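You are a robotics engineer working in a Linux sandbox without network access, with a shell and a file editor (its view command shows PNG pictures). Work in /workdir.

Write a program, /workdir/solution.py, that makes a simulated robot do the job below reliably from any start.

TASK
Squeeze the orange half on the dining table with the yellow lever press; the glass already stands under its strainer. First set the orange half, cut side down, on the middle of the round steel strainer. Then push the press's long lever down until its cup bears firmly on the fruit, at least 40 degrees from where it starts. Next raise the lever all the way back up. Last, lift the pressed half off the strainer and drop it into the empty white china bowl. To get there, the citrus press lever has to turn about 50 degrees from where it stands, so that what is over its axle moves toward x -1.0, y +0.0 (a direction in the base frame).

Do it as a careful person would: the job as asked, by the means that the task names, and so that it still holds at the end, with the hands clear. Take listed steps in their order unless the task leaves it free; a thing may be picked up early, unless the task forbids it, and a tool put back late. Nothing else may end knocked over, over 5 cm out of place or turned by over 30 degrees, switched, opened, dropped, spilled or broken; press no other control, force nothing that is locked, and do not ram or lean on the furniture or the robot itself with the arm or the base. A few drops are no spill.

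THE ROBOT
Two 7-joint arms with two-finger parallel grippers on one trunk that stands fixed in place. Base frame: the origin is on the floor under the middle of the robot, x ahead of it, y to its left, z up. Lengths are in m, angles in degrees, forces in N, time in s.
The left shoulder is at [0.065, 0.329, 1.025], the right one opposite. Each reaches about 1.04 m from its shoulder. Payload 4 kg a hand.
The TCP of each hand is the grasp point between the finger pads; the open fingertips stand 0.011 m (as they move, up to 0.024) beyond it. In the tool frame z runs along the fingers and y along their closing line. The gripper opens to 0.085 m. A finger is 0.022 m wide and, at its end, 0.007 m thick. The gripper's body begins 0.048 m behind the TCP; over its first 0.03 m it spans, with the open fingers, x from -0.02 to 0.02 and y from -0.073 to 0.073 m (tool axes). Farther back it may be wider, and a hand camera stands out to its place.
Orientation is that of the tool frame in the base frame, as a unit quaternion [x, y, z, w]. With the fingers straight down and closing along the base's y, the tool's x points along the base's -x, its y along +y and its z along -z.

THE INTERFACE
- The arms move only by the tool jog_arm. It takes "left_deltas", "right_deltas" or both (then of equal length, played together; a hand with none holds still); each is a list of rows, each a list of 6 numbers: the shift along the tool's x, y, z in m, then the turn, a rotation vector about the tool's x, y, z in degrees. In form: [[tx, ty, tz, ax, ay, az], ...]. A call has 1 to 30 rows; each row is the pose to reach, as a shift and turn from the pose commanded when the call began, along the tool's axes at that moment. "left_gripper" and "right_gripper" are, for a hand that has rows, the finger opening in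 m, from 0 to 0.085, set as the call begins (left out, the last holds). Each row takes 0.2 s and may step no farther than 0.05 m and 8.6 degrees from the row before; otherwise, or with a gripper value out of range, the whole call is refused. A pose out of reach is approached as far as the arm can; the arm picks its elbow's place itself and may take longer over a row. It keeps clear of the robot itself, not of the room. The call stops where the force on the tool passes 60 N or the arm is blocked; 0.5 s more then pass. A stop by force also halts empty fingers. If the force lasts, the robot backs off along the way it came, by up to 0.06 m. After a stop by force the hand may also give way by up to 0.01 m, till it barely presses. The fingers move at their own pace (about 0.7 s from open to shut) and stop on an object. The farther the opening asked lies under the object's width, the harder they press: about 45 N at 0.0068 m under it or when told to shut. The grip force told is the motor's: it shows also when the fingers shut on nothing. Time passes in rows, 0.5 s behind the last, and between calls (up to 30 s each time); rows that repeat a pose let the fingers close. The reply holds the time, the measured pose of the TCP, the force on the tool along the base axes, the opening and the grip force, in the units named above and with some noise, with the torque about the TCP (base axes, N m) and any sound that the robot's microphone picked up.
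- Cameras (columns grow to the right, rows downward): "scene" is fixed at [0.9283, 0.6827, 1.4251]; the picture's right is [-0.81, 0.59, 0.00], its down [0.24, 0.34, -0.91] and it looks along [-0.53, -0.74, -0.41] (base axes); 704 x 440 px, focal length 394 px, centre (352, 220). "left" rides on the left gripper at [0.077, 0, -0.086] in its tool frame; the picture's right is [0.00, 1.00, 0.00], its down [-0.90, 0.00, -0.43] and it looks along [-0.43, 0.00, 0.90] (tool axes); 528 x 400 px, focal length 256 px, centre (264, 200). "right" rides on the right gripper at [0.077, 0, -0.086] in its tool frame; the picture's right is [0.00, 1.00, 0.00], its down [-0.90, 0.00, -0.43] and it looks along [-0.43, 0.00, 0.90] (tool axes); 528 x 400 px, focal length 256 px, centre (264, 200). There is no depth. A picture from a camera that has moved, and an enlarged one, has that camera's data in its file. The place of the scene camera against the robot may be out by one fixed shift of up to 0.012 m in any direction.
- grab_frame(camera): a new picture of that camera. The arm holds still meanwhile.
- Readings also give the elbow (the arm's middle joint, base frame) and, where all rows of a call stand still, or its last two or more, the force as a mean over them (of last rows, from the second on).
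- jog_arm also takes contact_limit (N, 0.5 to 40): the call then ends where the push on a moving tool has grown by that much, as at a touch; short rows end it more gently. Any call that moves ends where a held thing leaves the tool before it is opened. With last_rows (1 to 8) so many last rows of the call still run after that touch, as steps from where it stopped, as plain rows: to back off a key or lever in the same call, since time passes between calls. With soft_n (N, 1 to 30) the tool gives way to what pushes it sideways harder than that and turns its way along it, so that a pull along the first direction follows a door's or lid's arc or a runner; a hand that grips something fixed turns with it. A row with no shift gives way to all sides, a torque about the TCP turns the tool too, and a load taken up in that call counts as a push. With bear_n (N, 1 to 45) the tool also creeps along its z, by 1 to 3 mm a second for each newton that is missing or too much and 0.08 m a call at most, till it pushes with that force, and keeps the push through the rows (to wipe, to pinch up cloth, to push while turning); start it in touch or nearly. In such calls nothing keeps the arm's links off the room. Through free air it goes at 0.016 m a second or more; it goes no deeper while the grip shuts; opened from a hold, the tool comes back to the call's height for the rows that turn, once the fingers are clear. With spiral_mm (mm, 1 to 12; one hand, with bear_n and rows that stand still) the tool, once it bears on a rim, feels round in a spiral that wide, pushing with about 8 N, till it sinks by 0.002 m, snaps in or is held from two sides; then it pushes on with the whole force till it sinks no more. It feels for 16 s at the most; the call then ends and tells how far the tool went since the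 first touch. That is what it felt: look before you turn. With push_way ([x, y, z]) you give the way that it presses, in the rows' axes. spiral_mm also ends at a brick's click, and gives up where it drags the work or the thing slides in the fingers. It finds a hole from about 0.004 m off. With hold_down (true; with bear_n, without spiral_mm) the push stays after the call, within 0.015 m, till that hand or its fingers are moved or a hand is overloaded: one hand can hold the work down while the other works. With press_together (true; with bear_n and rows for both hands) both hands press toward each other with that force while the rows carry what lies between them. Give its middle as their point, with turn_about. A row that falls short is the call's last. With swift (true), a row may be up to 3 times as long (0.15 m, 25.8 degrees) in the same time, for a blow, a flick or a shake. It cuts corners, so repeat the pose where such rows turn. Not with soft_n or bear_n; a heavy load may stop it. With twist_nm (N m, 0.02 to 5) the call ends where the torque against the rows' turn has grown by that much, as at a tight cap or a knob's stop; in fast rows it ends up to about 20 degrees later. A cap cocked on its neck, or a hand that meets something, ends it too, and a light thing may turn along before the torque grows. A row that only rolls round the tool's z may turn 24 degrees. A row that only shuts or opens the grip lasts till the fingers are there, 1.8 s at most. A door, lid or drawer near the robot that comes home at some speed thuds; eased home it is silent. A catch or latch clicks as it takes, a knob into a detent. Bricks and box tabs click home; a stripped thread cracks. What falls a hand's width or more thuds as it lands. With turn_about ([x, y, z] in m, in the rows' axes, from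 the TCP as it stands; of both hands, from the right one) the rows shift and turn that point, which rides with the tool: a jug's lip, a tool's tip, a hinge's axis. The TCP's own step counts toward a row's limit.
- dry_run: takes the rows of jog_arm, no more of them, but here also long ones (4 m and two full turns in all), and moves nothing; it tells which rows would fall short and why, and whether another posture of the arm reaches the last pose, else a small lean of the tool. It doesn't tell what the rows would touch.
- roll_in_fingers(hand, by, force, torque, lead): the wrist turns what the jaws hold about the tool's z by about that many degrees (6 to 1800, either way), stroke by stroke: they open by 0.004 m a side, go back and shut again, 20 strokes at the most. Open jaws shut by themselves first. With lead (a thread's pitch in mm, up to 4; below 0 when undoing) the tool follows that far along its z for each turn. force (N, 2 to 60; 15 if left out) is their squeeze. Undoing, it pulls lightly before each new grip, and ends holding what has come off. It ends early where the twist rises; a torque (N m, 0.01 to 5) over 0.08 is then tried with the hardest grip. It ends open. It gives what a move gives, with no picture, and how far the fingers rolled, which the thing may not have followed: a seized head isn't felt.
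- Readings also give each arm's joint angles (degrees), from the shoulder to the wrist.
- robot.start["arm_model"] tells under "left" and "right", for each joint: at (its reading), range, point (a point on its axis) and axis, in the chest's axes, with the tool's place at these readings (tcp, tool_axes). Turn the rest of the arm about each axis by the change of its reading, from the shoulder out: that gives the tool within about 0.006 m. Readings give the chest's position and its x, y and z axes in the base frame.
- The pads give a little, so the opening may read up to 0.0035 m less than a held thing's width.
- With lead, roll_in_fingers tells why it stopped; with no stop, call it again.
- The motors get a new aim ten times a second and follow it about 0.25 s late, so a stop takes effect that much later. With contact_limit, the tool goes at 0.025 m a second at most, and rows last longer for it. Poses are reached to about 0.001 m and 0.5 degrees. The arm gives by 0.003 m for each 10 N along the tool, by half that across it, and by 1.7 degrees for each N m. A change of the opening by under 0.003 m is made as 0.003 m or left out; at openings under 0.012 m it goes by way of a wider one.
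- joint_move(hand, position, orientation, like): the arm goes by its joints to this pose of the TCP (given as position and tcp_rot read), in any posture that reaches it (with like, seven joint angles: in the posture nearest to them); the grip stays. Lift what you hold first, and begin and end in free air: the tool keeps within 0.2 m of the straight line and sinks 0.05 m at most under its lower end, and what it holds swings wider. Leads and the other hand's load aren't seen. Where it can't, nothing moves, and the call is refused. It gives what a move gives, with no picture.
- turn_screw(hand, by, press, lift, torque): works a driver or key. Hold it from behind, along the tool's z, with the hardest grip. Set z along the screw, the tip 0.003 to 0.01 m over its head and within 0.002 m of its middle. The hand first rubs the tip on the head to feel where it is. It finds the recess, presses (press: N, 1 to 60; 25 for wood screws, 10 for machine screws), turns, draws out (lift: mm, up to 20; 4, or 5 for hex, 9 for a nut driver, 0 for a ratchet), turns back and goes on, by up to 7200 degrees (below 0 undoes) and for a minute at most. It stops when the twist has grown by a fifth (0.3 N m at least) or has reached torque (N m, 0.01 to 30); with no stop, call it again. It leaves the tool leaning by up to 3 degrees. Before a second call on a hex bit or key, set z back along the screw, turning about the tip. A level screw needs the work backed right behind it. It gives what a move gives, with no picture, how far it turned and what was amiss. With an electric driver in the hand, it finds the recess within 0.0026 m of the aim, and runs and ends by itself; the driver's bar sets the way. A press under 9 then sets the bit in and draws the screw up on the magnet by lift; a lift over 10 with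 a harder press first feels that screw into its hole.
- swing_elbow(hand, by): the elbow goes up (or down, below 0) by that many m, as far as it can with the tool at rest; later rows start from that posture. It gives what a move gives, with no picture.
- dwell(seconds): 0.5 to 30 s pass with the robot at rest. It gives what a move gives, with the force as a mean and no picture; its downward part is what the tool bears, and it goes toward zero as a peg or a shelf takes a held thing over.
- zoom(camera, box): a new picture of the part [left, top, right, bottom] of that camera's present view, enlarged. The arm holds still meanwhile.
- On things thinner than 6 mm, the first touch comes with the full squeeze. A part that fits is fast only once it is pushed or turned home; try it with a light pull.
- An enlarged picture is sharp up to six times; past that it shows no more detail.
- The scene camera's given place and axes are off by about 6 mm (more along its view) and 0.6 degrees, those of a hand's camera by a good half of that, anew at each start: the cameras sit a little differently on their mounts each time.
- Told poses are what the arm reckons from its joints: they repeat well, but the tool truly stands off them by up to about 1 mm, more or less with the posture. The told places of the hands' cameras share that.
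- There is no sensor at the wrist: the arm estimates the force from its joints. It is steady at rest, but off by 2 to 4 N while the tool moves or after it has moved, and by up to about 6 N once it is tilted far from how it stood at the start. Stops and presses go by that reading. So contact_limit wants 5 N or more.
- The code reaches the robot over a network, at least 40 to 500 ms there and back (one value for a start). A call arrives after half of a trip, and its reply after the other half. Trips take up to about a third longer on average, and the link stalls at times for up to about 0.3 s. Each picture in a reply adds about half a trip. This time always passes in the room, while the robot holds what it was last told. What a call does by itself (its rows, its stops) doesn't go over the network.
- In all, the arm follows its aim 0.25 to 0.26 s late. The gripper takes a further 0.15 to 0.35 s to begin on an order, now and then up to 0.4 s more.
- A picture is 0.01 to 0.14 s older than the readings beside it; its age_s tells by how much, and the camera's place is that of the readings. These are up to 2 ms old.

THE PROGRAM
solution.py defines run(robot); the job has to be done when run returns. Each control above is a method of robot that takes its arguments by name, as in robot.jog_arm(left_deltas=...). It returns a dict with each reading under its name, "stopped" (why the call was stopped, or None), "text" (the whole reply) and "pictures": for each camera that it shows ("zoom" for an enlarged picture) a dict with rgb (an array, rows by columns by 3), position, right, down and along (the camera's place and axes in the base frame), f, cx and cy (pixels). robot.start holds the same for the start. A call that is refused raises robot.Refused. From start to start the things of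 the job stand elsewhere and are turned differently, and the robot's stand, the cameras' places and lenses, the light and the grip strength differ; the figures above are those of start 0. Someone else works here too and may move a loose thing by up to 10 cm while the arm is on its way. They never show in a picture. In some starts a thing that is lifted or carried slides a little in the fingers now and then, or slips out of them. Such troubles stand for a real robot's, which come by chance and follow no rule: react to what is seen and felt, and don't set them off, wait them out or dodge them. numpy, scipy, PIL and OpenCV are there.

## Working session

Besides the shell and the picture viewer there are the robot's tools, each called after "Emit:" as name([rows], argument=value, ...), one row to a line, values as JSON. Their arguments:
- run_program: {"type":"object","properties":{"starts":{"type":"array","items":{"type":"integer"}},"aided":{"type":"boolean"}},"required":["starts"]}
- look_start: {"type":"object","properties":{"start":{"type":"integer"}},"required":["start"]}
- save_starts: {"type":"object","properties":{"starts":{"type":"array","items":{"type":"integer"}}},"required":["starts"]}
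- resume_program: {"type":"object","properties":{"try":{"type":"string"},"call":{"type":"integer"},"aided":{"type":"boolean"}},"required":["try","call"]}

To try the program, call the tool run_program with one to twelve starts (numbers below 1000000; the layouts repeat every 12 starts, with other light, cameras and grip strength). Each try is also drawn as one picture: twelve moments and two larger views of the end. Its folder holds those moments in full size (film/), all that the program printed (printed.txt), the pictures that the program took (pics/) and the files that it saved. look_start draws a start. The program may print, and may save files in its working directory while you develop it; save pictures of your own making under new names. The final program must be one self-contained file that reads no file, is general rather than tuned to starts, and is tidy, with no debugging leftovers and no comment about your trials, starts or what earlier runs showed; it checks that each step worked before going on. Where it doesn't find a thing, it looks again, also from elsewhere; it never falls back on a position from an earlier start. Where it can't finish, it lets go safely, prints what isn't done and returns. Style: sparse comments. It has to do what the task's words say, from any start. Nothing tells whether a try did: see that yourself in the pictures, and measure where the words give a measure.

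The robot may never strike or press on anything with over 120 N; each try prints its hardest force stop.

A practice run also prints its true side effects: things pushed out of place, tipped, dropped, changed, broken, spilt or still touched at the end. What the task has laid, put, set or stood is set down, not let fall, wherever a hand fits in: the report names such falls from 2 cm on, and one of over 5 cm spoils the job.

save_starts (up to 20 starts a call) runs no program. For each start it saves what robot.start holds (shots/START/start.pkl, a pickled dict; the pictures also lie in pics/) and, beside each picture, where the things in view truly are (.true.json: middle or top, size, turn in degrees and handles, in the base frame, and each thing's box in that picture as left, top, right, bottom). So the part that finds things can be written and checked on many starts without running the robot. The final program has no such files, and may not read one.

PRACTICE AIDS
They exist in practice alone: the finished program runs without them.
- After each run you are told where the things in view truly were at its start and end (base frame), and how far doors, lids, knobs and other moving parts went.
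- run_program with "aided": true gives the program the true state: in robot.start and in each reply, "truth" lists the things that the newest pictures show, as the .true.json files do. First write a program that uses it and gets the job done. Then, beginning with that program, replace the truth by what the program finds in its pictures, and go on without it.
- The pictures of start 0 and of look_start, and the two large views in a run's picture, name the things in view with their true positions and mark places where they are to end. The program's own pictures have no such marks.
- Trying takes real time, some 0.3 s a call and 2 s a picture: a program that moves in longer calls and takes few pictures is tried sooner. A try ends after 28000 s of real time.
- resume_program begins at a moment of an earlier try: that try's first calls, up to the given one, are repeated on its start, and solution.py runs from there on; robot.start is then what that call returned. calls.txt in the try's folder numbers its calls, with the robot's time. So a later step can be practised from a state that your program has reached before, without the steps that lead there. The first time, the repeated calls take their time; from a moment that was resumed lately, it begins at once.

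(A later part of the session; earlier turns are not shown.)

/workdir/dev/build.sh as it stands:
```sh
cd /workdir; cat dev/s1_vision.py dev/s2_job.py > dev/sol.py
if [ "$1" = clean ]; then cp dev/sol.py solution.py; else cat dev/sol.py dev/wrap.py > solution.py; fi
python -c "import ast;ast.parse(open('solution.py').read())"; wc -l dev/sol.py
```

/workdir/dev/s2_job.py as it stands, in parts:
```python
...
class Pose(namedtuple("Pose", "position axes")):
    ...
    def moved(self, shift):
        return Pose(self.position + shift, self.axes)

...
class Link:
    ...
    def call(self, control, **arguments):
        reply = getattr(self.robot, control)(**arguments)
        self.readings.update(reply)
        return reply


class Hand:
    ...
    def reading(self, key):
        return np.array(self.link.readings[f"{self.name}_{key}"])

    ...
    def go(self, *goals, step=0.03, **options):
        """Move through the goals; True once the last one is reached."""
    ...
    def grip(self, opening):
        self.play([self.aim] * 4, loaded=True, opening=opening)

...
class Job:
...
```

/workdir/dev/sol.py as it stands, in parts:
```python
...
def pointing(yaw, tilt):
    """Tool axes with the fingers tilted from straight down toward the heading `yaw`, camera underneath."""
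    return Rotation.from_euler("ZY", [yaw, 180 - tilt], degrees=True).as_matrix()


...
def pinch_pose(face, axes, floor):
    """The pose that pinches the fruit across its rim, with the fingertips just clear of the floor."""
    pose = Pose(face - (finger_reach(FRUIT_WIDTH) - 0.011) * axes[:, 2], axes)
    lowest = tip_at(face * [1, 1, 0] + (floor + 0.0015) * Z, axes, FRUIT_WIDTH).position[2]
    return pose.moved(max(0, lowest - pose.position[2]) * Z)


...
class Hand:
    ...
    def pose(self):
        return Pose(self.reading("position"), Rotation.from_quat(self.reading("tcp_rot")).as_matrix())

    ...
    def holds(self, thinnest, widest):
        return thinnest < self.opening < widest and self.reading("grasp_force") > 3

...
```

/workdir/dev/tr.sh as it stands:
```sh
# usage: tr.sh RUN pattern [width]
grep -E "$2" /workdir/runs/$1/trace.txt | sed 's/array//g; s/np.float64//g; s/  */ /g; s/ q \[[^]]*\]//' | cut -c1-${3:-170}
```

Emit:
run_program(starts=[20,21,22,23], aided=true)

```text
start 20: the program crashed; ended at 44 s after 14 calls; force stops 0; side effects: orange half is still touched; picture: runs/015_start20/film.png
truly, at the start (base frame, m): orange half middle [0.485, 0.126, 0.806], turned -92.0 degrees; citrus press strainer top [0.68, -0.12, 0.96], turned -90.0 degrees; citrus press lever middle [0.691, -0.12, 1.131], turned to 0.5 degrees (shut 0.0, open 60.0); china bowl middle [0.741, 0.086, 0.829], turned 90.0 degrees; china lid middle [0.65, 0.41, 0.84], turned -180.0 degrees
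truly, at the end (base frame, m): orange half middle [0.485, 0.127, 0.855], turned -92.0 degrees; citrus press strainer top [0.68, -0.12, 0.96], turned -90.0 degrees; citrus press lever middle [0.691, -0.12, 1.131], turned to 0.5 degrees (shut 0.0, open 60.0); china bowl middle [0.741, 0.086, 0.829], turned 90.0 degrees; juice glass middle [0.68, -0.12, 0.858], turned 180.0 degrees; citrus press middle [0.66, -0.12, 0.908], turned -90.0 degrees; china lid middle [0.65, 0.41, 0.84], turned -180.0 degrees
truly, parts that move: citrus press lever turns from 0 (shut) to 60 (open) degrees: 0.5 at the start, 0.5 to 0.5 on the way, 0.5 at the end
Traceback (most recent call last):
  File "solution.py", line 1144, in run
    try: _run(spy)
         ~~~~^^^^^
  File "solution.py", line 1054, in run
    job.do()
    ~~~~~~^^
  File "solution.py", line 577, in do
    self.load()
    ~~~~~~~~~^^
  File "solution.py", line 914, in load
    self.set_on_strainer()
    ~~~~~~~~~~~~~~~~~~~~^^
  File "solution.py", line 1140, in wrapped
    self.travel(h, base); h.go(*way); spy.say('SCRAMBLE', mode, p); h.grip(OPEN); h.go(*way[::-1])
    ~~~~~~~~~~~^^^^^^^^^
  File "solution.py", line 745, in travel
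    enough = min(0.025, room([here, goal]) - 0.002)
                        ~~~~^^^^^^^^^^^^^^
  File "solution.py", line 735, in room
    return clearance(poses, hand.opening, obstacles, laden)
  File "solution.py", line 467, in clearance
    balls = [(0, 0, z, 0.047) for z in np.arange(-0.1, -0.32, -0.05)] + [(0, 0, 0.01, FRUIT_RADIUS)] * laden
                                                                        ~~~~~~~~~~~~~~~~~~~~~~~~~~~~~^~~~~~~
TypeError: can't multiply sequence by non-int of type 'numpy.bool'

start 21: the program crashed; ended at 43 s after 14 calls; force stops 0; side effects: orange half is still touched; picture: runs/015_start21/film.png
truly, at the start (base frame, m): orange half middle [0.498, 0.028, 0.806], turned 154.0 degrees; citrus press strainer top [0.68, -0.12, 0.96], turned -90.0 degrees; citrus press lever middle [0.691, -0.12, 1.131], turned to 0.5 degrees (shut 0.0, open 60.0); china bowl middle [0.595, 0.193, 0.829], turned 177.0 degrees; china lid middle [0.65, 0.41, 0.84], turned -180.0 degrees
truly, at the end (base frame, m): orange half middle [0.498, 0.028, 0.855], turned 154.0 degrees; citrus press strainer top [0.68, -0.12, 0.96], turned -90.0 degrees; citrus press lever middle [0.691, -0.12, 1.131], turned to 0.5 degrees (shut 0.0, open 60.0); china bowl middle [0.595, 0.193, 0.829], turned 177.0 degrees; juice glass middle [0.68, -0.12, 0.858], turned 180.0 degrees; citrus press middle [0.66, -0.12, 0.908], turned -90.0 degrees; china lid middle [0.65, 0.41, 0.84], turned -180.0 degrees
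truly, parts that move: citrus press lever turns from 0 (shut) to 60 (open) degrees: 0.5 at the start, 0.5 to 0.5 on the way, 0.5 at the end
Traceback (most recent call last):
  File "solution.py", line 1144, in run
    try: _run(spy)
         ~~~~^^^^^
  File "solution.py", line 1054, in run
    job.do()
    ~~~~~~^^
  File "solution.py", line 577, in do
    self.load()
    ~~~~~~~~~^^
  File "solution.py", line 914, in load
    self.set_on_strainer()
    ~~~~~~~~~~~~~~~~~~~~^^
  File "solution.py", line 1140, in wrapped
    self.travel(h, base); h.go(*way); spy.say('SCRAMBLE', mode, p); h.grip(OPEN); h.go(*way[::-1])
    ~~~~~~~~~~~^^^^^^^^^
  File "solution.py", line 745, in travel
    enough = min(0.025, room([here, goal]) - 0.002)
                        ~~~~^^^^^^^^^^^^^^
  File "solution.py", line 735, in room
    return clearance(poses, hand.opening, obstacles, laden)
  File "solution.py", line 467, in clearance
    balls = [(0, 0, z, 0.047) for z in np.arange(-0.1, -0.32, -0.05)] + [(0, 0, 0.01, FRUIT_RADIUS)] * laden
                                                                        ~~~~~~~~~~~~~~~~~~~~~~~~~~~~~^~~~~~~
TypeError: can't multiply sequence by non-int of type 'numpy.bool'

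start 22: the program crashed; ended at 37 s after 16 calls; force stops 0; side effects: orange half broken; orange half is still touched; picture: runs/015_start22/film.png
truly, at the start (base frame, m): orange half middle [0.509, 0.215, 0.806], turned 28.0 degrees; citrus press strainer top [0.68, -0.07, 0.96], turned -90.0 degrees; citrus press lever middle [0.691, -0.07, 1.131], turned to 0.5 degrees (shut 0.0, open 60.0); china bowl middle [0.697, 0.152, 0.829], turned -174.0 degrees; china lid middle [0.65, 0.46, 0.84], turned -180.0 degrees
truly, at the end (base frame, m): orange half middle [0.51, 0.216, 0.856], turned 28.0 degrees; citrus press strainer top [0.68, -0.07, 0.96], turned -90.0 degrees; citrus press lever middle [0.691, -0.07, 1.131], turned to 0.5 degrees (shut 0.0, open 60.0); china bowl middle [0.697, 0.152, 0.829], turned -174.0 degrees; china lid middle [0.65, 0.46, 0.84], turned -180.0 degrees; juice glass middle [0.68, -0.07, 0.858], turned 180.0 degrees; citrus press middle [0.66, -0.07, 0.908], turned -90.0 degrees
truly, parts that move: citrus press lever turns from 0 (shut) to 60 (open) degrees: 0.5 at the start, 0.5 to 0.5 on the way, 0.5 at the end
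Traceback (most recent call last):
  File "solution.py", line 1144, in run
    try: _run(spy)
         ~~~~^^^^^
  File "solution.py", line 1054, in run
    job.do()
    ~~~~~~^^
  File "solution.py", line 577, in do
    self.load()
    ~~~~~~~~~^^
  File "solution.py", line 914, in load
    self.set_on_strainer()
    ~~~~~~~~~~~~~~~~~~~~^^
  File "solution.py", line 1140, in wrapped
    self.travel(h, base); h.go(*way); spy.say('SCRAMBLE', mode, p); h.grip(OPEN); h.go(*way[::-1])
    ~~~~~~~~~~~^^^^^^^^^
  File "solution.py", line 745, in travel
    enough = min(0.025, room([here, goal]) - 0.002)
                        ~~~~^^^^^^^^^^^^^^
  File "solution.py", line 735, in room
    return clearance(poses, hand.opening, obstacles, laden)
  File "solution.py", line 467, in clearance
    balls = [(0, 0, z, 0.047) for z in np.arange(-0.1, -0.32, -0.05)] + [(0, 0, 0.01, FRUIT_RADIUS)] * laden
                                                                        ~~~~~~~~~~~~~~~~~~~~~~~~~~~~~^~~~~~~
TypeError: can't multiply sequence by non-int of type 'numpy.bool'

start 23: the program crashed; ended at 38 s after 14 calls; force stops 0; side effects: orange half is still touched; picture: runs/015_start23/film.png
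truly, at the start (base frame, m): orange half middle [0.517, 0.097, 0.806], turned -153.0 degrees; citrus press strainer top [0.68, -0.17, 0.96], turned -90.0 degrees; citrus press lever middle [0.691, -0.17, 1.131], turned to 0.5 degrees (shut 0.0, open 60.0); china bowl middle [0.714, 0.077, 0.829], turned 97.0 degrees; china lid middle [0.65, 0.36, 0.84], turned -180.0 degrees; juice glass middle [0.68, -0.17, 0.858], turned 180.0 degrees
truly, at the end (base frame, m): orange half middle [0.518, 0.098, 0.856], turned -153.0 degrees; citrus press strainer top [0.68, -0.17, 0.96], turned -90.0 degrees; citrus press lever middle [0.691, -0.17, 1.131], turned to 0.5 degrees (shut 0.0, open 60.0); china bowl middle [0.714, 0.077, 0.829], turned 97.0 degrees; china lid middle [0.65, 0.36, 0.84], turned -180.0 degrees; juice glass middle [0.68, -0.17, 0.858], turned 180.0 degrees; citrus press middle [0.66, -0.17, 0.908], turned -90.0 degrees
truly, parts that move: citrus press lever turns from 0 (shut) to 60 (open) degrees: 0.5 at the start, 0.5 to 0.5 on the way, 0.5 at the end
Traceback (most recent call last):
  File "solution.py", line 1144, in run
    try: _run(spy)
         ~~~~^^^^^
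  File "solution.py", line 1054, in run
    job.do()
    ~~~~~~^^
  File "solution.py", line 577, in do
    self.load()
    ~~~~~~~~~^^
  File "solution.py", line 914, in load
    self.set_on_strainer()
    ~~~~~~~~~~~~~~~~~~~~^^
  File "solution.py", line 1140, in wrapped
    self.travel(h, base); h.go(*way); spy.say('SCRAMBLE', mode, p); h.grip(OPEN); h.go(*way[::-1])
    ~~~~~~~~~~~^^^^^^^^^
  File "solution.py", line 745, in travel
    enough = min(0.025, room([here, goal]) - 0.002)
                        ~~~~^^^^^^^^^^^^^^
  File "solution.py", line 735, in room
    return clearance(poses, hand.opening, obstacles, laden)
  File "solution.py", line 467, in clearance
    balls = [(0, 0, z, 0.047) for z in np.arange(-0.1, -0.32, -0.05)] + [(0, 0, 0.01, FRUIT_RADIUS)] * laden
                                                                        ~~~~~~~~~~~~~~~~~~~~~~~~~~~~~^~~~~~~
TypeError: can't multiply sequence by non-int of type 'numpy.bool'
```

```bash
cd /workdir; for n in 20 21 22 23; do sh dev/tr.sh 015_start$n " pick<" 140 | tail -3; done; grep -h "close_on\| pick<" runs/0{12,14}_start*/trace.txt | grep -o "w 0.06[0-9]* [0-9.]*" | sort -k3 -n | tail -4
```

```text
11 39.5 l pick<load 8 [0.4811, 0.1262, 0.8123] F [-0.6, -0.2, -0.3] w 0.0812 0.1 
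12 41.6 l pick<load 4 [0.4806, 0.126, 0.8137] F [-1.4, -0.5, 1.1] w 0.0644 29.7 
13 43.6 l pick<load 6 [0.4808, 0.126, 0.863] F [-0.9, 0.0, -4.7] w 0.0644 30.3 
11 38.4 l pick<load 8 [0.4932, 0.0277, 0.8128] F [-3.1, 2.6, -1.7] w 0.0812 0.1 
12 40.5 l pick<load 4 [0.4927, 0.0278, 0.8129] F [-3.2, 2.1, -0.8] w 0.0653 22.1 
13 42.3 l pick<load 6 [0.4917, 0.0279, 0.8615] F [-2.4, 2.4, -4.1] w 0.0653 21.9 
13 33.5 l pick<load 8 [0.5027, 0.213, 0.8115] F [0.8, 0.2, 0.6] w 0.0813 0.0 
14 35.3 l pick<load 4 [0.5025, 0.2131, 0.8118] F [-0.5, 0.6, 1.4] w 0.0609 38.6 
15 37.1 l pick<load 6 [0.5025, 0.2131, 0.8621] F [1.7, 0.3, 0.4] w 0.0601 39.1 
11 34.0 l pick<load 8 [0.5117, 0.097, 0.813] F [2.3, 1.6, 1.0] w 0.0813 0.0 
12 35.9 l pick<load 4 [0.5113, 0.0973, 0.8131] F [0.1, 0.8, 2.5] w 0.0645 34.5 
13 37.8 l pick<load 6 [0.5121, 0.0977, 0.8632] F [0.4, 1.3, -0.5] w 0.064 34.9 
w 0.0644 34.5
w 0.0637 35.0
w 0.0612 41.3
w 0.0615 42.0
```

```bash
cd /workdir; grep -E "^1[45] " runs/015_start22/trace.txt | cut -c100-300; ls runs/015_start22 runs/015_start22/film | tr '\n' ' '; grep -il "broken\|crush" runs/015_start22/*.txt runs/015_start22/pics/*.json 2>/dev/null | head -3
sed -i 's/\[(0, 0, 0.01, FRUIT_RADIUS)\] \* laden/[(0, 0, 0.01, FRUIT_RADIUS)] * bool(laden)/' dev/s2_job.py; sh dev/build.sh
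cat > dev/x1.py <<'E'

def run(robot):
    job = Job(robot); h = job.carrier; link = job.link
    for op in OPS:
        h.grip(op); r = link.call('dwell', seconds=1)
        print(op, h.opening, h.reading('grasp_force'), r.get('heard'))
    h.go(h.aim.moved(0.03 * Z)); print(h.opening, h.reading('grasp_force')); h.go(h.aim.moved(-0.03 * Z)); h.grip(0.085)
E
(cat dev/sol.py dev/x1.py; echo "OPS=(0.062,0.059,0.056)") > solution.py
```

```text
 116, 75, 25]   
 108, 70, 33]   
runs/015_start22: calls.txt film film.png log.pkl pics printed.txt solution.py trace.txt  runs/015_start22/film: 00_0s.png 01_10s.png 02_10s.png 03_20s.png 04_20s.png 05_26s.png 06_26s.png 07_31s.png 08_31s.png 09_37s.png 10_37s.png 11_37s.png 1058 dev/sol.py
```

Emit:
resume_program(try="015_start22", call=13)

```text
start 22: the program ran to its end; ended at 49 s after 9 calls; force stops 0; side effects: none; picture: runs/016_start22/film.png
truly, at the start (base frame, m): orange half middle [0.509, 0.215, 0.806], turned 28.0 degrees; citrus press strainer top [0.68, -0.07, 0.96], turned -90.0 degrees; citrus press lever middle [0.691, -0.07, 1.131], turned to 0.5 degrees (shut 0.0, open 60.0); china bowl middle [0.697, 0.152, 0.829], turned -174.0 degrees; china lid middle [0.65, 0.46, 0.84], turned -180.0 degrees
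truly, at the end (base frame, m): orange half middle [0.509, 0.215, 0.806], turned 28.0 degrees; citrus press strainer top [0.68, -0.07, 0.96], turned -90.0 degrees; citrus press lever middle [0.691, -0.07, 1.131], turned to 0.5 degrees (shut 0.0, open 60.0); china bowl middle [0.697, 0.152, 0.829], turned -174.0 degrees; china lid middle [0.65, 0.46, 0.84], turned -180.0 degrees; juice glass middle [0.68, -0.07, 0.858], turned 180.0 degrees; citrus press middle [0.66, -0.07, 0.908], turned -90.0 degrees
truly, parts that move: citrus press lever turns from 0 (shut) to 60 (open) degrees: 0.5 at the start, 0.5 to 0.5 on the way, 0.5 at the end
0.062 0.0659 14.5 None
0.059 0.0655 20.2 None
0.056 0.064 31.4 None
0.064 31.7
```

```bash
cd /workdir; sed -i 's/^DROPS, MODES, SEED = .*/DROPS, MODES, SEED = (0, 0), (0, 1, 1), 0/' dev/wrap.py; sh dev/build.sh
```

```text
1058 dev/sol.py
```

Emit:
run_program(starts=[22], aided=true)

```text
start 22: the program ran to its end; ended at 172 s after 97 calls; force stops 0; side effects: orange half broken; picture: runs/017_start22/film.png
truly, at the start (base frame, m): orange half middle [0.509, 0.215, 0.806], turned 28.0 degrees; citrus press strainer top [0.68, -0.07, 0.96], turned -90.0 degrees; citrus press lever middle [0.691, -0.07, 1.131], turned to 0.5 degrees (shut 0.0, open 60.0); china bowl middle [0.697, 0.152, 0.829], turned -174.0 degrees; china lid middle [0.65, 0.46, 0.84], turned -180.0 degrees
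truly, at the end (base frame, m): orange half middle [0.687, 0.152, 0.81], turned 14.0 degrees; citrus press strainer top [0.68, -0.07, 0.96], turned -90.0 degrees; citrus press lever middle [0.691, -0.07, 1.132], turned to 0.3 degrees (shut 0.0, open 60.0); china bowl middle [0.696, 0.153, 0.829], turned -174.0 degrees; juice glass middle [0.68, -0.07, 0.858], turned -180.0 degrees; citrus press middle [0.66, -0.07, 0.908], turned -90.0 degrees; peach middle [0.962, 0.168, 0.918], turned 85.0 degrees; peach middle [1.014, 0.155, 0.968], turned -85.0 degrees; peach middle [0.987, 0.238, 0.917], turned 72.0 degrees; china lid middle [0.65, 0.46, 0.84], turned -180.0 degrees; peach middle [1.038, 0.23, 0.976], turned 62.0 degrees; peach middle [1.013, 0.109, 0.915], turned -40.0 degrees
truly, parts that move: citrus press lever turns from 0 (shut) to 60 (open) degrees: 0.5 at the start, 0.2 to 60 on the way, 0.3 at the end
Stopped: the orange half was not found. Not done: put the pressed half into the bowl.
```

```bash
cd /workdir; cat > dev/x1.py <<'E'

def run(robot):
    np.set_printoptions(precision=4, suppress=True, linewidth=200)
    job = Job(robot); h = job.carrier; link = job.link
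    def fruit():
        r = link.call('grab_frame', camera='left'); return np.array({t['name']: t for t in r['truth']}['orange half']['centre'])
    for op, tilt, dx in ((0.059, 45, 0), (0.059, 45, 0.006), (0.059, 45, -0.006), (0.059, 35, 0), (0.057, 45, 0), (0.056, 45, 0), (0.06, 45, 0.008)):
        c = fruit(); g = pinch_pose(c - 0.016 * Z + dx * X, pointing(0, tilt), 0.96)
        h.go(g.moved(0.004 * Z)); h.go(g); h.grip(op); a = (h.opening, float(h.reading('grasp_force')))
        ok = h.go(h.aim.moved(0.014 * Z), step=0.006); link.call('dwell', seconds=2); d = fruit()
        print(op, tilt, dx, a, '->', h.opening, h.reading('grasp_force'), 'rel', ((d - h.pose.position) * 1000).round(), 'Fz', h.reading('force')[2], c)
        h.go(g.moved(0.001 * Z + (0.68 - c[0]) * X * h.holds(0.05, 0.08))); h.grip(0.081)
E
cat dev/sol.py dev/x1.py > solution.py
```

```text
(no output)
```

Emit:
resume_program(try="012_start7", call=79, aided=true)

```text
start 7: the program ran to its end; ended at 298 s after 90 calls; force stops 0; side effects: citrus is still touched; picture: runs/018_start7/film.png
truly, at the start (base frame, m): orange half middle [0.502, 0.104, 0.806], turned -121.0 degrees; citrus press strainer top [0.68, -0.12, 0.96], turned -90.0 degrees; citrus press lever middle [0.691, -0.12, 1.131], turned to 0.5 degrees (shut 0.0, open 60.0); china bowl middle [0.669, 0.184, 0.829], turned -178.0 degrees; china lid middle [0.65, 0.41, 0.84], turned -180.0 degrees
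truly, at the end (base frame, m): orange half middle [0.682, -0.128, 0.975], turned -109.0 degrees; citrus press strainer top [0.68, -0.12, 0.96], turned -90.0 degrees; citrus press lever middle [0.691, -0.12, 1.131], turned to 0.4 degrees (shut 0.0, open 60.0); china bowl middle [0.669, 0.184, 0.829], turned -178.0 degrees; juice glass middle [0.68, -0.12, 0.858], turned -180.0 degrees; citrus press middle [0.66, -0.12, 0.908], turned -90.0 degrees; peach middle [0.962, 0.118, 0.918], turned 85.0 degrees; peach middle [1.013, 0.059, 0.915], turned -40.0 degrees; peach middle [1.014, 0.105, 0.968], turned -85.0 degrees; peach middle [1.036, 0.128, 0.901], turned -49.0 degrees; peach middle [0.987, 0.188, 0.917], turned 72.0 degrees; terracotta bowl middle [1.035, 0.13, 0.902], turned -168.0 degrees; peach middle [1.086, 0.075, 0.917], turned -52.0 degrees
truly, parts that move: citrus press lever turns from 0 (shut) to 60 (open) degrees: 0.5 at the start, -0 to 60 on the way, 0.4 at the end
0.059 45 0 (0.0629, 17.5) -> 0.058 0.0 rel [  8.  -2. -21.] Fz -0.6 [ 0.682 -0.12   0.975]
0.059 45 0.006 (0.0641, 19.9) -> 0.0632 17.7 rel [ -1.  -2. -11.] Fz -1.4 [ 0.684 -0.122  0.975]
0.059 45 -0.006 (0.0632, 18.0) -> 0.058 0.0 rel [ 13.  -0. -21.] Fz -1.6 [ 0.68  -0.124  0.975]
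0.059 35 0 (0.0635, 19.0) -> 0.0632 17.5 rel [  5.  -1. -10.] Fz -0.4 [ 0.683 -0.126  0.975]
0.057 45 0 (0.0623, 22.7) -> 0.056 0.7 rel [  7.  -1. -21.] Fz -0.1 [ 0.683 -0.126  0.975]
0.056 45 0 (0.0615, 23.3) -> 0.0548 0.0 rel [  8.  -0. -22.] Fz -0.9 [ 0.687 -0.128  0.975]
0.06 45 0.008 (0.0609, 2.5) -> 0.06 0.1 rel [ -9.   1. -15.] Fz -2.7 [ 0.692 -0.13   0.975]
```

```bash
cd /workdir; cat dev/build.sh; cat dev/wrap.py; cat dev/s1_vision.py
```

```text
cd /workdir; cat dev/s1_vision.py dev/s2_job.py > dev/sol.py
if [ "$1" = clean ]; then cp dev/sol.py solution.py; else cat dev/sol.py dev/wrap.py > solution.py; fi
python -c "import ast;ast.parse(open('solution.py').read())"; wc -l dev/sol.py


# ==== dev only
import pickle, time, sys, traceback
_run = run
DROPS, MODES, SEED = (0, 0), (0, 1, 1), 0
np.set_printoptions(precision=3, suppress=True, linewidth=200)
class Spy:
    def __init__(s, robot):
        s.r = robot; s.start = robot.start; s.Refused = robot.Refused; s.log = []; s.T = {}; s.last = dict(robot.start); s.f = open('trace.txt', 'w'); s.n = 0
        s.note(robot.start)
        for c, p in robot.start['pictures'].items(): s.log.append(('start', c, p, {k: v for k, v in s.last.items() if k != 'pictures'}, dict(s.T)))
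    def note(s, rep): s.T.update({t['name']: t for t in rep.get('truth', [])})
    def say(s, *a): print(*a, file=s.f, flush=True)
    def where(s):
        f = sys._getframe(2); out = []
        while f:
            if isinstance(f.f_locals.get('self'), Job) and f.f_code.co_name not in ('do', '<listcomp>'): out.append(f.f_code.co_name)
            f = f.f_back
        return '<'.join(out[:2])
    def __getattr__(s, name):
        fn = getattr(s.r, name)
        def call(**kw):
            rep = fn(**kw); s.n += 1; w = s.where()
            if name == 'dry_run':
                if 'short' in rep['text']: s.say(s.n, '   dry', rep['text'][:110])
                return rep
            s.note(rep); s.last.update(rep); L = s.last
            if name in ('grab_frame', 'zoom'):
                c = kw['camera']; s.log.append((w, c, rep['pictures'][c if name == 'grab_frame' else 'zoom'], {k: v for k, v in L.items() if k != 'pictures'}, dict(s.T)))
                s.say(s.n, '   pic', len(s.log) - 1, c, w)
            else:
                h = kw.get('hand') or ('left' if 'left_deltas' in kw else 'right')
                o = 'right' if h == 'left' else 'left'
                s.say(s.n, L['t'], h[0], w, len(kw.get(h + '_deltas', [])), L[h + '_position'], 'F', L[h + '_force'], 'w', L[h + '_gripper_width'], L[h + '_grasp_force'], 'q', np.round(L[h + '_joint angles']).astype(int).tolist(),
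                      ('oF', L[o + '_force']) if 'swing' in w else '', (rep.get('stopped') or '')[:90], rep.get('heard', ''))
            return rep
        return call
def run(robot):
    spy = Spy(robot); g = globals()
    def hook(name, show):
        fn = g[name]
        def wrapped(*a, **k):
            t = time.process_time(); out = fn(*a, **k)
            if isinstance(sys._getframe(1).f_locals.get('self'), Job): spy.say('      ', name, show(out), '%.2fs' % (time.process_time() - t))
            return out
        g[name] = wrapped
    def sp(p):
        if p is None: return None
        T = spy.T.get('citrus press strainer'); l = spy.T.get('citrus press lever', {})
        return p.strainer, np.degrees(p.pose[3:]).round(1), 'err', T and ((p.strainer - T['top']) * 1000).round(1), l.get('now')
    def sf(f):
        if f is None: return None
        T = spy.T.get('orange half')
        return f.face, round(float(f.tilt), 1), 'err', T and (((f.face + 0.016 * f.axis - T['centre']) * 1000).round(1), T['tilt'])
    sq = lambda d: {str(k): round(float(v), 2) for k, v in d.items() if k}
    hook('find_press', sp); hook('fit_press', lambda o: (sp(o[0]), sq(o[1]))); hook('find_fruit', sf); hook('fit_fruit', lambda o: (sf(o[0]), np.round(o[1], 2)))
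    hook('find_bowl', lambda b: (b, spy.T.get('china bowl', {}).get('centre'))); hook('fit_mount', lambda m: m if m is None else (m * 1000).round(1))
    hook('fit', lambda o: (sp(Press(o[0][:5])), (o[0][5:] * 1000).round(1), sq(o[1])))
    ls = Job.lever_state
    def lever_state(self, pose=None):
        out = ls(self, pose)
        if pose is None: spy.say('       lever %.1f force %.1f' % (60 - np.degrees(out[0]), out[1]))
        return out
    Job.lever_state = lever_state
    rng = np.random.default_rng(int(robot.start['pictures']['scene']['rgb'].sum()) + SEED)
    def scramble(name, count):
        fn = getattr(Job, name); left = [count]
        def wrapped(self):
            if left[0] <= 0 or pointing(0, 45)[2] @ self.held_axis < 0.99: return fn(self)
            left[0] -= 1; h = self.carrier
            if self.on_strainer(): self.travel(h, self.front_pose())
            for _ in range(100):
                p = self.by_press(rng.uniform(-0.16, -0.08), rng.uniform(-0.05, 0.22), rng.uniform(0.09, 0.2))
                mode = rng.choice(MODES); base = Pose(p, pointing(self.heading(rng.uniform(-30, 10)), 45 if mode == 0 else rng.uniform(45, 75)))
                roll = 0 if mode == 0 else rng.uniform(1.2, 3.1)
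                for sg in (1, -1):
                    way = [base] + [Pose(p, base.axes @ turn(sg * roll * k * Z)) for k in (0.5, 1)]
                    if clearance(base.path(way), 0.085, self.obstacles(), True) > 0.02 and h.reaches(*way): break
                else: continue
                break
            self.travel(h, base); h.go(*way); spy.say('SCRAMBLE', mode, p); h.grip(OPEN); h.go(*way[::-1])
            self.travel(h, Pose(p * [1, 1, 0] + 1.02 * Z, pointing(0, 45)))
        setattr(Job, name, wrapped)
    scramble('set_on_strainer', DROPS[0]); scramble('set_in_bowl', DROPS[1])
    try: _run(spy)
    finally: pickle.dump(spy.log, open('log.pkl', 'wb'))
"""Squeeze an orange half in a lever press, then put the pressed half into the bowl.

The hand on the fruit's side carries the fruit and steadies the press; the other works the lever.
Things are located by fitting their known shapes to the hand cameras' pictures.
"""
import copy
from collections import defaultdict, namedtuple
from contextlib import suppress
from itertools import product

import cv2
import numpy as np
from scipy.ndimage import map_coordinates
from scipy.spatial import cKDTree
from scipy.spatial.transform import Rotation

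X, Y, Z = np.eye(3)
ORIGIN = np.zeros(3)

# The press's own frame: on the table under the strainer's middle, x toward the column.
BASE_X, BASE_Y, BASE_TOP = (-0.151, 0.109), 0.085, 0.0205
STRAINER_TOP, STRAINER_RADIUS = 0.170, 0.0564
PIVOT = np.array([0.085, 0.0, 0.243])
LEVER_UP = np.radians(60)
HANDLE_GRIP = 0.26
FRUIT_RADIUS, FRUIT_HEIGHT = 0.036, 0.032
BOWL_RADIUS, BOWL_HEIGHT = 0.098, 0.074

# How far a fit may take the fruit from its guess: sideways, in height and in tilt.
FLAT, ASKEW, HELD = (0.02, 0.002, 0.02), (0.02, 0.008, 0.3), (0.008, 0.008, 0.3)

YELLOWNESS = np.array([0.0, 1.0, -1.0])
ORANGENESS = np.array([1.0, -0.6, -0.4])
BRIGHTNESS = np.array([0.33, 0.34, 0.33])
COLOUR = {"base": YELLOWNESS, "funnel": YELLOWNESS, "hub": YELLOWNESS, "rod": YELLOWNESS,
          "fruit": ORANGENESS, "strip": BRIGHTNESS}


# ---------------------------------------------------------------- geometry

def unit(vector):
    return vector / np.linalg.norm(vector)


def turn(rotvec):
    return Rotation.from_rotvec(rotvec).as_matrix()


def ring(centre, axis, radius, count=40):
    a = unit(np.cross(axis, Y if abs(axis[1]) < 0.9 else X))
    t = np.linspace(0, 2 * np.pi, count, endpoint=False)[:, None]
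    return centre + radius * (np.cos(t) * a + np.sin(t) * np.cross(axis, a))


def lathe(origin, axis, profile, steps=1):
    """Points on a body of revolution given as (height, radius) pairs."""
    at = np.linspace(0, len(profile) - 1, (len(profile) - 1) * steps + 1)
    heights, radii = (np.interp(at, range(len(profile)), column) for column in np.transpose(profile))
    return np.vstack([ring(origin + h * axis, axis, r) for h, r in zip(heights, radii)])


def grid(xs, ys, z):
    return np.stack(np.broadcast_arrays(xs[:, None], ys[None, :], z), -1)


def patch(centre, reach, step):
    steps = np.arange(-reach, reach + step / 2, step)
    return centre + grid(steps, steps, 0.0)


BALL = np.vstack([ring(np.sin(a) * Z, Z, np.cos(a), 16) for a in np.linspace(-np.pi / 2, np.pi / 2, 9)])
BASE = np.vstack([0.0102 * BALL + [x, y, 0.0102]
                  for x in (BASE_X[0] + 0.0102, BASE_X[1] - 0.0102) for y in (0.0102 - BASE_Y, BASE_Y - 0.0102)])
RIM = lathe(ORIGIN, Z, [(0.1695, STRAINER_RADIUS), (0.1766, STRAINER_RADIUS)])
FUNNEL = lathe(ORIGIN, Z, [(0.128, 0.011), (0.163, 0.055)])
HUB = lathe(PIVOT, Y, [(-0.019, 0.011), (0.019, 0.011)])
DOME = lathe(ORIGIN, Z, [(0.034 * np.sin(a) - 0.002, FRUIT_RADIUS * np.cos(a)) for a in np.linspace(0.06, 1.52, 12)])


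class Press:
    """A pose of the press: x, y, table height, yaw and the lever's elevation."""

    def __init__(self, pose):
        self.pose = np.array(pose, float)
        self.origin, self.yaw, self.elevation = self.pose[:3], self.pose[3], self.pose[4]
        self.axes = turn(self.yaw * Z)
        self.table = self.origin[2]
        self.strainer = self.origin + STRAINER_TOP * Z

    def place(self, points):
        return self.origin + np.asarray(points) @ self.axes.T

    def local(self, points):
        return (points - self.origin) @ self.axes

    @staticmethod
    def lever_axes(elevation):
        """Along the lever, and the way that its end moves when it is raised."""
        c, s = np.cos(elevation), np.sin(elevation)
        return np.array([-c, 0, s]), np.array([s, 0, c])

    def lever(self, elevation, steps=1):
        along, up = self.lever_axes(elevation)
        return (lathe(PIVOT, along, [(0, 0.0072), (0.196, 0.0072)], steps),
                lathe(PIVOT, along, [(0.196, 0.0126), (0.291, 0.0126)], steps),
                lathe(PIVOT + 0.085 * along, -up, [(0.0425, 0.0293), (0.0622, 0.0488)], steps))

    def parts(self):
        rod, handle, cup = self.lever(self.elevation)
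        clouds = {"base": BASE, "funnel": FUNNEL, "hub": HUB, "rim": RIM, "rod": rod, "handle": handle, "cup": cup}
        return {name: self.place(cloud) for name, cloud in clouds.items()}

    def surface(self):
        base = grid(np.linspace(*BASE_X, 27), np.linspace(-BASE_Y, BASE_Y, 18), BASE_TOP).reshape(-1, 3)
        glass = lathe(ORIGIN, Z, [(BASE_TOP, 0.036), (0.14, 0.036), (0.165, STRAINER_RADIUS), (0.177, STRAINER_RADIUS)], 8)
        column = lathe(PIVOT[0] * X, Z, [(BASE_TOP, 0.018), (0.255, 0.018)], 16)
        return self.place(np.vstack([base, glass, column, *self.lever(self.elevation, 12)]))

    def floor(self, points):
        """Height of the table, or of the base plate, under these points."""
        x, y, _ = np.moveaxis(self.local(points), -1, 0)
        return self.table + BASE_TOP * ((x > BASE_X[0]) & (x < BASE_X[1]) & (abs(y) < BASE_Y))


class Fruit(namedtuple("Fruit", "face axis")):
    """The middle of the cut face, and the direction from there to the peel's pole."""

    def cloud(self):
        return self.face + DOME @ Rotation.align_vectors(self.axis, Z)[0].as_matrix().T

    @property
    def tilt(self):
        return np.degrees(np.arccos(np.clip(self.axis[2], -1, 1)))

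    @property
    def foot(self):
        return self.cloud()[:, 2].min()

    def resting_on(self, spot):
        face = self.face + (spot[2] - self.foot) * Z
        return Fruit(np.append((spot - 0.012 * self.axis)[:2], face[2]), self.axis)


# ---------------------------------------------------------------- pictures

class View:
    """A picture with its camera."""

    def __init__(self, picture):
        self.told = np.array(picture["position"]), np.array([picture[k] for k in ("right", "down", "along")]).T
        self.eye, self.axes = self.told
        self.f = picture["f"]
        self.centre = np.array([picture["cx"], picture["cy"]]) - 0.5
        self.rgb = np.asarray(picture["rgb"], np.float32)
        self.size = np.array(self.rgb.shape[1::-1])

    def mounted(self, mount):
        """This view with the camera shifted and turned from its told place, along its own axes."""
        view, (eye, axes) = copy.copy(self), self.told
        view.eye, view.axes = eye + axes @ mount[:3], axes @ turn(mount[3:])
        return view

    def depth(self, points):
        return (points - self.eye) @ self.axes[:, 2]

    def project(self, points):
        local = (points - self.eye) @ self.axes
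        return self.centre + self.f * local[..., :2] / np.maximum(local[..., 2:], 1e-3)

    def shows(self, pixels):
        return ((pixels > 2) & (pixels < self.size - 3)).all(-1)

    def colours(self, pixels):
        at = np.moveaxis(pixels[..., ::-1], -1, 0)
        return np.stack([map_coordinates(self.rgb[..., c], at, order=1, mode="nearest") for c in range(3)], -1)

    def read(self, image, points):
        """Values of an image of this view at a 2-D array of points; 0 outside the picture."""
        return cv2.remap(image.astype(np.float32), self.project(points).astype(np.float32), None, cv2.INTER_LINEAR)

    def warm(self, hues, saturation):
        """Mask of saturated pixels whose hue lies in this range, from red (0) to yellow (1)."""
        r, g, b = np.moveaxis(cv2.blur(self.rgb, (3, 3)), -1, 0)
        hue = (g - b) / np.maximum(r - b, 1)
        return (hue > hues[0]) & (hue < hues[1]) & (r - b > saturation * r) & (r > 50)


class Outline:
    """Evenly spaced samples on the silhouette of a convex point cloud."""

    def __init__(self, view, cloud, spacing=4):
        pixels = view.project(cloud)
        hull = cv2.convexHull(pixels.astype(np.float32), returnPoints=False)[:, 0]
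        after = np.roll(hull, -1)
        sides = pixels[after] - pixels[hull]
        lengths = np.linalg.norm(sides, axis=1) + 1e-9
        ends = np.cumsum(lengths)
        at = np.linspace(0, ends[-1], int(np.clip(ends[-1] / spacing, 16, 300)), endpoint=False)
        k = np.searchsorted(ends, at, side="right")
        self.view, self.polygon = view, pixels[hull].astype(np.float32)
        self.first, self.second, self.share = hull[k], after[k], 1 - ((ends[k] - at) / lengths[k])[:, None]
        self.normals = (sides / lengths[:, None])[k] @ [[0, -1], [1, 0]]
        self.pixels = view.project(self.points(cloud))

    def points(self, cloud):
        return cloud[self.first] + (cloud[self.second] - cloud[self.first]) * self.share

    def shift(self, view, cloud):
        """How far each sample moves outward with this changed view and cloud."""
        return ((view.project(self.points(cloud)) - self.pixels) * self.normals).sum(1)

    def covers(self, pixels):
        return np.array([cv2.pointPolygonTest(self.polygon, tuple(p), True) > -1.5 for p in pixels.tolist()], bool)

    def edges(self, colour, reach):
        """Offset and strength of the edge near each sample where `colour` falls (None: any change)."""
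        steps = np.arange(-reach - 2, reach + 2.1, 0.5)
        profile = self.view.colours(self.pixels[:, None] + steps[:, None] * self.normals[:, None])
        drop = (profile[:, :-6] + profile[:, 1:-5] - profile[:, 5:-1] - profile[:, 6:]) / 2
        response = np.linalg.norm(drop, axis=-1) / 2 if colour is None else drop @ colour
        steps = steps[3:-3]
        best = (response * np.exp(-0.5 * (steps / reach) ** 2))[:, 1:-1].argmax(1) + 1
        before, peak, after = (response[np.arange(len(best)), best + k] for k in (-1, 0, 1))
        shift = 0.25 * (before - after) / np.minimum(before - 2 * peak + after, -1e-6)
        return steps[best] + np.clip(shift, -0.5, 0.5), peak * (peak >= np.maximum(before, after))


def fit(scene, guess, spread, reaches):
    """Fit the parameters of scene(parameters) -> [(view, {name: convex cloud})] to the pictures' edges.

    Returns the parameters and, by name, the share of each outline that lies on an edge.
    """
    guess, spread = np.array(guess, float), np.array(spread, float)
    now, seen = guess.copy(), defaultdict(float)
    for reach in reaches:
        marks, weights, owners = [], [], []
        for k, (view, parts) in enumerate(scene(now)):
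            outlines = {name: Outline(view, cloud) for name, cloud in parts.items() if view.depth(cloud).min() > 0.02}
            for name, outline in outlines.items():
                free = view.shows(outline.pixels)
                for other in outlines.values():
                    if other is not outline:
                        free &= ~other.covers(outline.pixels)
                offset, strength = outline.edges(COLOUR.get(name.split()[0]), reach)
                marks.append((k, name, outline, offset))
                weights.append(free * np.clip((strength - 6) / 25, 0, 1))
                owners.append(np.where(free, name, ""))
        if not marks:
            return now, seen

        def misfit(parameters):
            moved = scene(parameters)
            return np.concatenate([outline.shift(moved[k][0], moved[k][1][name]) - offset
                                   for k, name, outline, offset in marks])

        weight, owner, error = np.concatenate(weights), np.concatenate(owners), misfit(now)
        slope = np.array([(misfit(now + step) - error) * 100 for step in np.diag(spread / 100)]).T
        change = np.zeros(len(now))
        for scale in np.geomspace(reach, max(0.6, reach / 5), 8):
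            weighted = slope.T * weight / (1 + ((error + slope @ change) / scale) ** 2)
            change = -np.linalg.solve(weighted @ slope + np.eye(len(now)), weighted @ error + (now - guess) / spread)
        now += change * spread
    good = (weight > 0.15) & (abs(error + slope @ change) < 1.5)
    for _, name, _, _ in marks:
        seen[name] = good[owner == name].sum() / max((owner == name).sum(), 12)
    return now, seen


def finger_strips(tool):
    """The light strips on the sides of the open fingers, which the hand's camera always sees."""
    return {name: tool.place([[0.0128, side * y, z] for y in (0.0431, 0.0483) for z in (-0.0277, 0.0058)])
            for name, side in (("strip a", -1), ("strip b", 1))}


def fit_mount(view, strips):
    """How a hand's camera truly sits on its mount; None where the strips aren't found."""
    steps = np.arange(-0.012, 0.0121, 0.001)
    shifts = np.stack(np.meshgrid(steps, steps, steps[::2]), -1).reshape(-1, 1, 3)
    score = 0
    for cloud in strips.values():
        outline = Outline(view, cloud, 8)
        pixels = view.project(outline.points(cloud) - shifts @ view.axes.T)
        drop = (view.colours(pixels - 2 * outline.normals) - view.colours(pixels + 2 * outline.normals)) @ BRIGHTNESS
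        score = score + np.clip(drop, -10, 30).sum(1)
    guess = [*shifts[score.argmax(), 0], 0, 0, 0]
    mount, seen = fit(lambda p: [(view.mounted(p), strips)], guess, [0.004] * 6, (4, 3, 2, 2))
    return mount if min(seen["strip a"], seen["strip b"]) > 0.4 else None


def fit_press(views, guess, spread, reaches=(8, 5, 3, 3)):
    """The press near a guess, and how well each of its parts is seen."""
    def scene(pose):
        parts = Press(pose).parts()
        return [(view, parts) for view in views]

    pose, seen = fit(scene, guess.pose, spread, reaches)
    return Press(pose), seen


def find_press(views):
    """Search the space before the robot for the yellow base plate, then fit the whole press."""
    step = 0.008
    window = patch(ORIGIN, 22 * step, step)
    kernels = {}
    for yaw in np.radians(np.arange(-48, 49, 8)):
        x, y, _ = np.moveaxis(abs(window @ turn(yaw * Z)), -1, 0)
        outside = np.maximum(x - (BASE_X[1] - BASE_X[0]) / 2, y - BASE_Y)
        kernels[yaw] = (outside < 0) * 1.0 - ((outside > 0.004) & (outside < 0.03))
    yellow = [view.warm((0.56, 0.95), 0.55) - 0.3 for view in views]
    best = (-np.inf,)
    for height in np.arange(0.55, 1.02, 0.01):
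        points = grid(np.arange(0.3, 1.1, step), np.arange(-0.7, 0.7, step), height)
        plan = sum(view.read(mask, points) for view, mask in zip(views, yellow))
        for yaw, kernel in kernels.items():
            score = cv2.filter2D(plan, -1, kernel, borderType=cv2.BORDER_CONSTANT)
            if score.max() > best[0]:
                best = score.max(), points.reshape(-1, 3)[score.argmax()], yaw
    _, middle, yaw = best
    guess = Press([*(middle - turn(yaw * Z) @ [np.mean(BASE_X), 0, BASE_TOP / 2]), yaw, LEVER_UP])
    press, seen = fit_press(views, guess, [0.02, 0.02, 0.02, 0.1, 0.02], (12, 8, 5, 4))
    return press if seen["base"] > 0.3 else None


def fit_fruit(views, guess, spread, squash=np.eye(3)):
    """The fruit near a guess, and how well each view shows it; spread is (sideways, height, tilt)."""
    across = ring(ORIGIN, guess.axis, 1, 4)[:2]
    cloud = guess.cloud() - guess.face

    def scene(p):
        fruit, slack = p[:3] + cloud @ turn(p[3:5] @ across).T @ squash, p[5:].reshape(-1, 2)
        return [(view, {f"fruit {k}": fruit + view.axes[:, :2] @ slack[k]}) for k, view in enumerate(views)]

    size = views[0].f * FRUIT_RADIUS / max(np.linalg.norm(guess.face - views[0].eye), 0.1)
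    reaches = np.geomspace(max(0.4 * size, 6), 3, 5).round()
    spread = np.repeat([*spread, 0.0004], (2, 1, 2, 2 * len(views)))
    p, seen = fit(scene, np.pad(guess.face, (0, len(spread) - 3)), spread, reaches)
    return Fruit(p[:3], turn(p[3:5] @ across) @ guess.axis), [seen[f"fruit {k}"] for k in range(len(views))]


def blob_scores(view, places):
    """How much the view shows an orange blob of the fruit's size at each place."""
    centres = places + 0.015 * Z
    rays = centres - view.eye
    first = np.cross(rays, view.axes[:, 1])
    first, second = (a / np.linalg.norm(a, axis=1, keepdims=True) for a in (first, np.cross(rays, first)))
    t = np.linspace(0, 2 * np.pi, 16, endpoint=False)[:, None]
    around = np.cos(t) * first[:, None] + np.sin(t) * second[:, None]
    inner, outer = centres[:, None] + 0.022 * around, centres[:, None] + 0.040 * around
    orangeness = cv2.blur(view.rgb, (3, 3)) @ ORANGENESS
    contrast = np.clip(view.read(orangeness, inner) - view.read(orangeness, outer), -60, 60)
    contrast *= view.shows(view.project(outer)) & (view.depth(outer) > 0.06)
    return np.maximum(contrast.mean(1), 0) * view.read(view.warm((0.3, 0.76), 0.6), inner).mean(1)


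def find_fruit(views, places):
    """The fruit resting at one of the places. Two views have to agree, unless one shows it lying flat."""
    scores, spots = sum(np.sqrt(blob_scores(view, places)) for view in views), []
    while len(spots) < 4 and scores.max() > 3:
        spots.append(places[scores.argmax()])
        scores[np.linalg.norm(places - spots[-1], axis=1) < 0.05] = 0
    best, best_score, levels = None, 0.6, np.unique(places[:, 2])
    leaning = [unit(lean + up * Z) for up in (1, -1, 0) for lean in ring(ORIGIN, Z, 0.55, 6)]
    for axis in [Z, *leaning]:
        flat = axis is Z
        for spot in spots:
            fruit, seen = fit_fruit(views, Fruit(spot, axis).resting_on(spot), FLAT if flat else ASKEW)
            second, first = sorted([0, *seen])[-2:]
            score = max((first + second) / 2 + 0.08, 0.53 + first / 10) if flat else (first + second) / 2
            if score > best_score and (flat or fruit.tilt > 10) and abs(fruit.foot - levels).min() < 0.007:
                best, best_score = fruit, score
        if flat and best_score > 0.85:
            break
    return best


def find_bowl(view, table, least=0.8):
    """The middle of the bowl's foot: in the plane of its rim it is a plain white disc with a dark edge."""
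    step = 0.003
    points = grid(np.arange(0.3, 1.15, step), np.arange(-0.8, 0.8, step), table + BOWL_HEIGHT)
    known = cv2.erode(~view.warm((0.3, 0.6), 0.75) * 1.0, np.ones((5, 5)))
    known[int(view.centre[1] + 0.12 * view.f):] = 0  # the fingers
    known = (view.read(known, points) > 0.99).astype(np.float32)
    rgb = view.read(view.rgb, points) + 1
    grey = (rgb @ BRIGHTNESS).astype(np.float32)
    marked = grey < 0.75 * cv2.morphologyEx(grey, cv2.MORPH_CLOSE, np.ones((7, 7)))
    plain = known * ((rgb.min(-1) > 0.55 * rgb.max(-1)) & (grey > 0.35 * np.percentile(view.rgb, 97)) & ~marked)
    darkest = cv2.erode(grey, np.ones((3, 3)))
    edged = visible = 0
    for way in ring(ORIGIN, Z, 1, 48)[:, :2]:
        flange, edge = (tuple(-np.round(way * r / step).astype(int)) for r in (BOWL_RADIUS - 0.012, BOWL_RADIUS))
        drop = 1 - np.roll(darkest, edge, (0, 1)) / np.roll(grey, flange, (0, 1))
        both = np.roll(known, edge, (0, 1)) * np.roll(known, flange, (0, 1))
        edged = edged + both * np.roll(plain, flange, (0, 1)) * np.clip(drop / 0.15 - 0.3, 0, 1) / 48
        visible = visible + both / 48
    disc = np.linalg.norm(patch(ORIGIN, 28 * step, step), axis=-1) < BOWL_RADIUS - 0.015
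    white, inside = (cv2.filter2D(m, -1, disc / disc.sum(), borderType=cv2.BORDER_CONSTANT) for m in (plain, known))
    score = edged / np.maximum(visible, 0.7) * (white / np.maximum(inside, 0.5)) ** 2
    return points.reshape(-1, 3)[score.argmax()] - BOWL_HEIGHT * Z if score.max() > least else None
```

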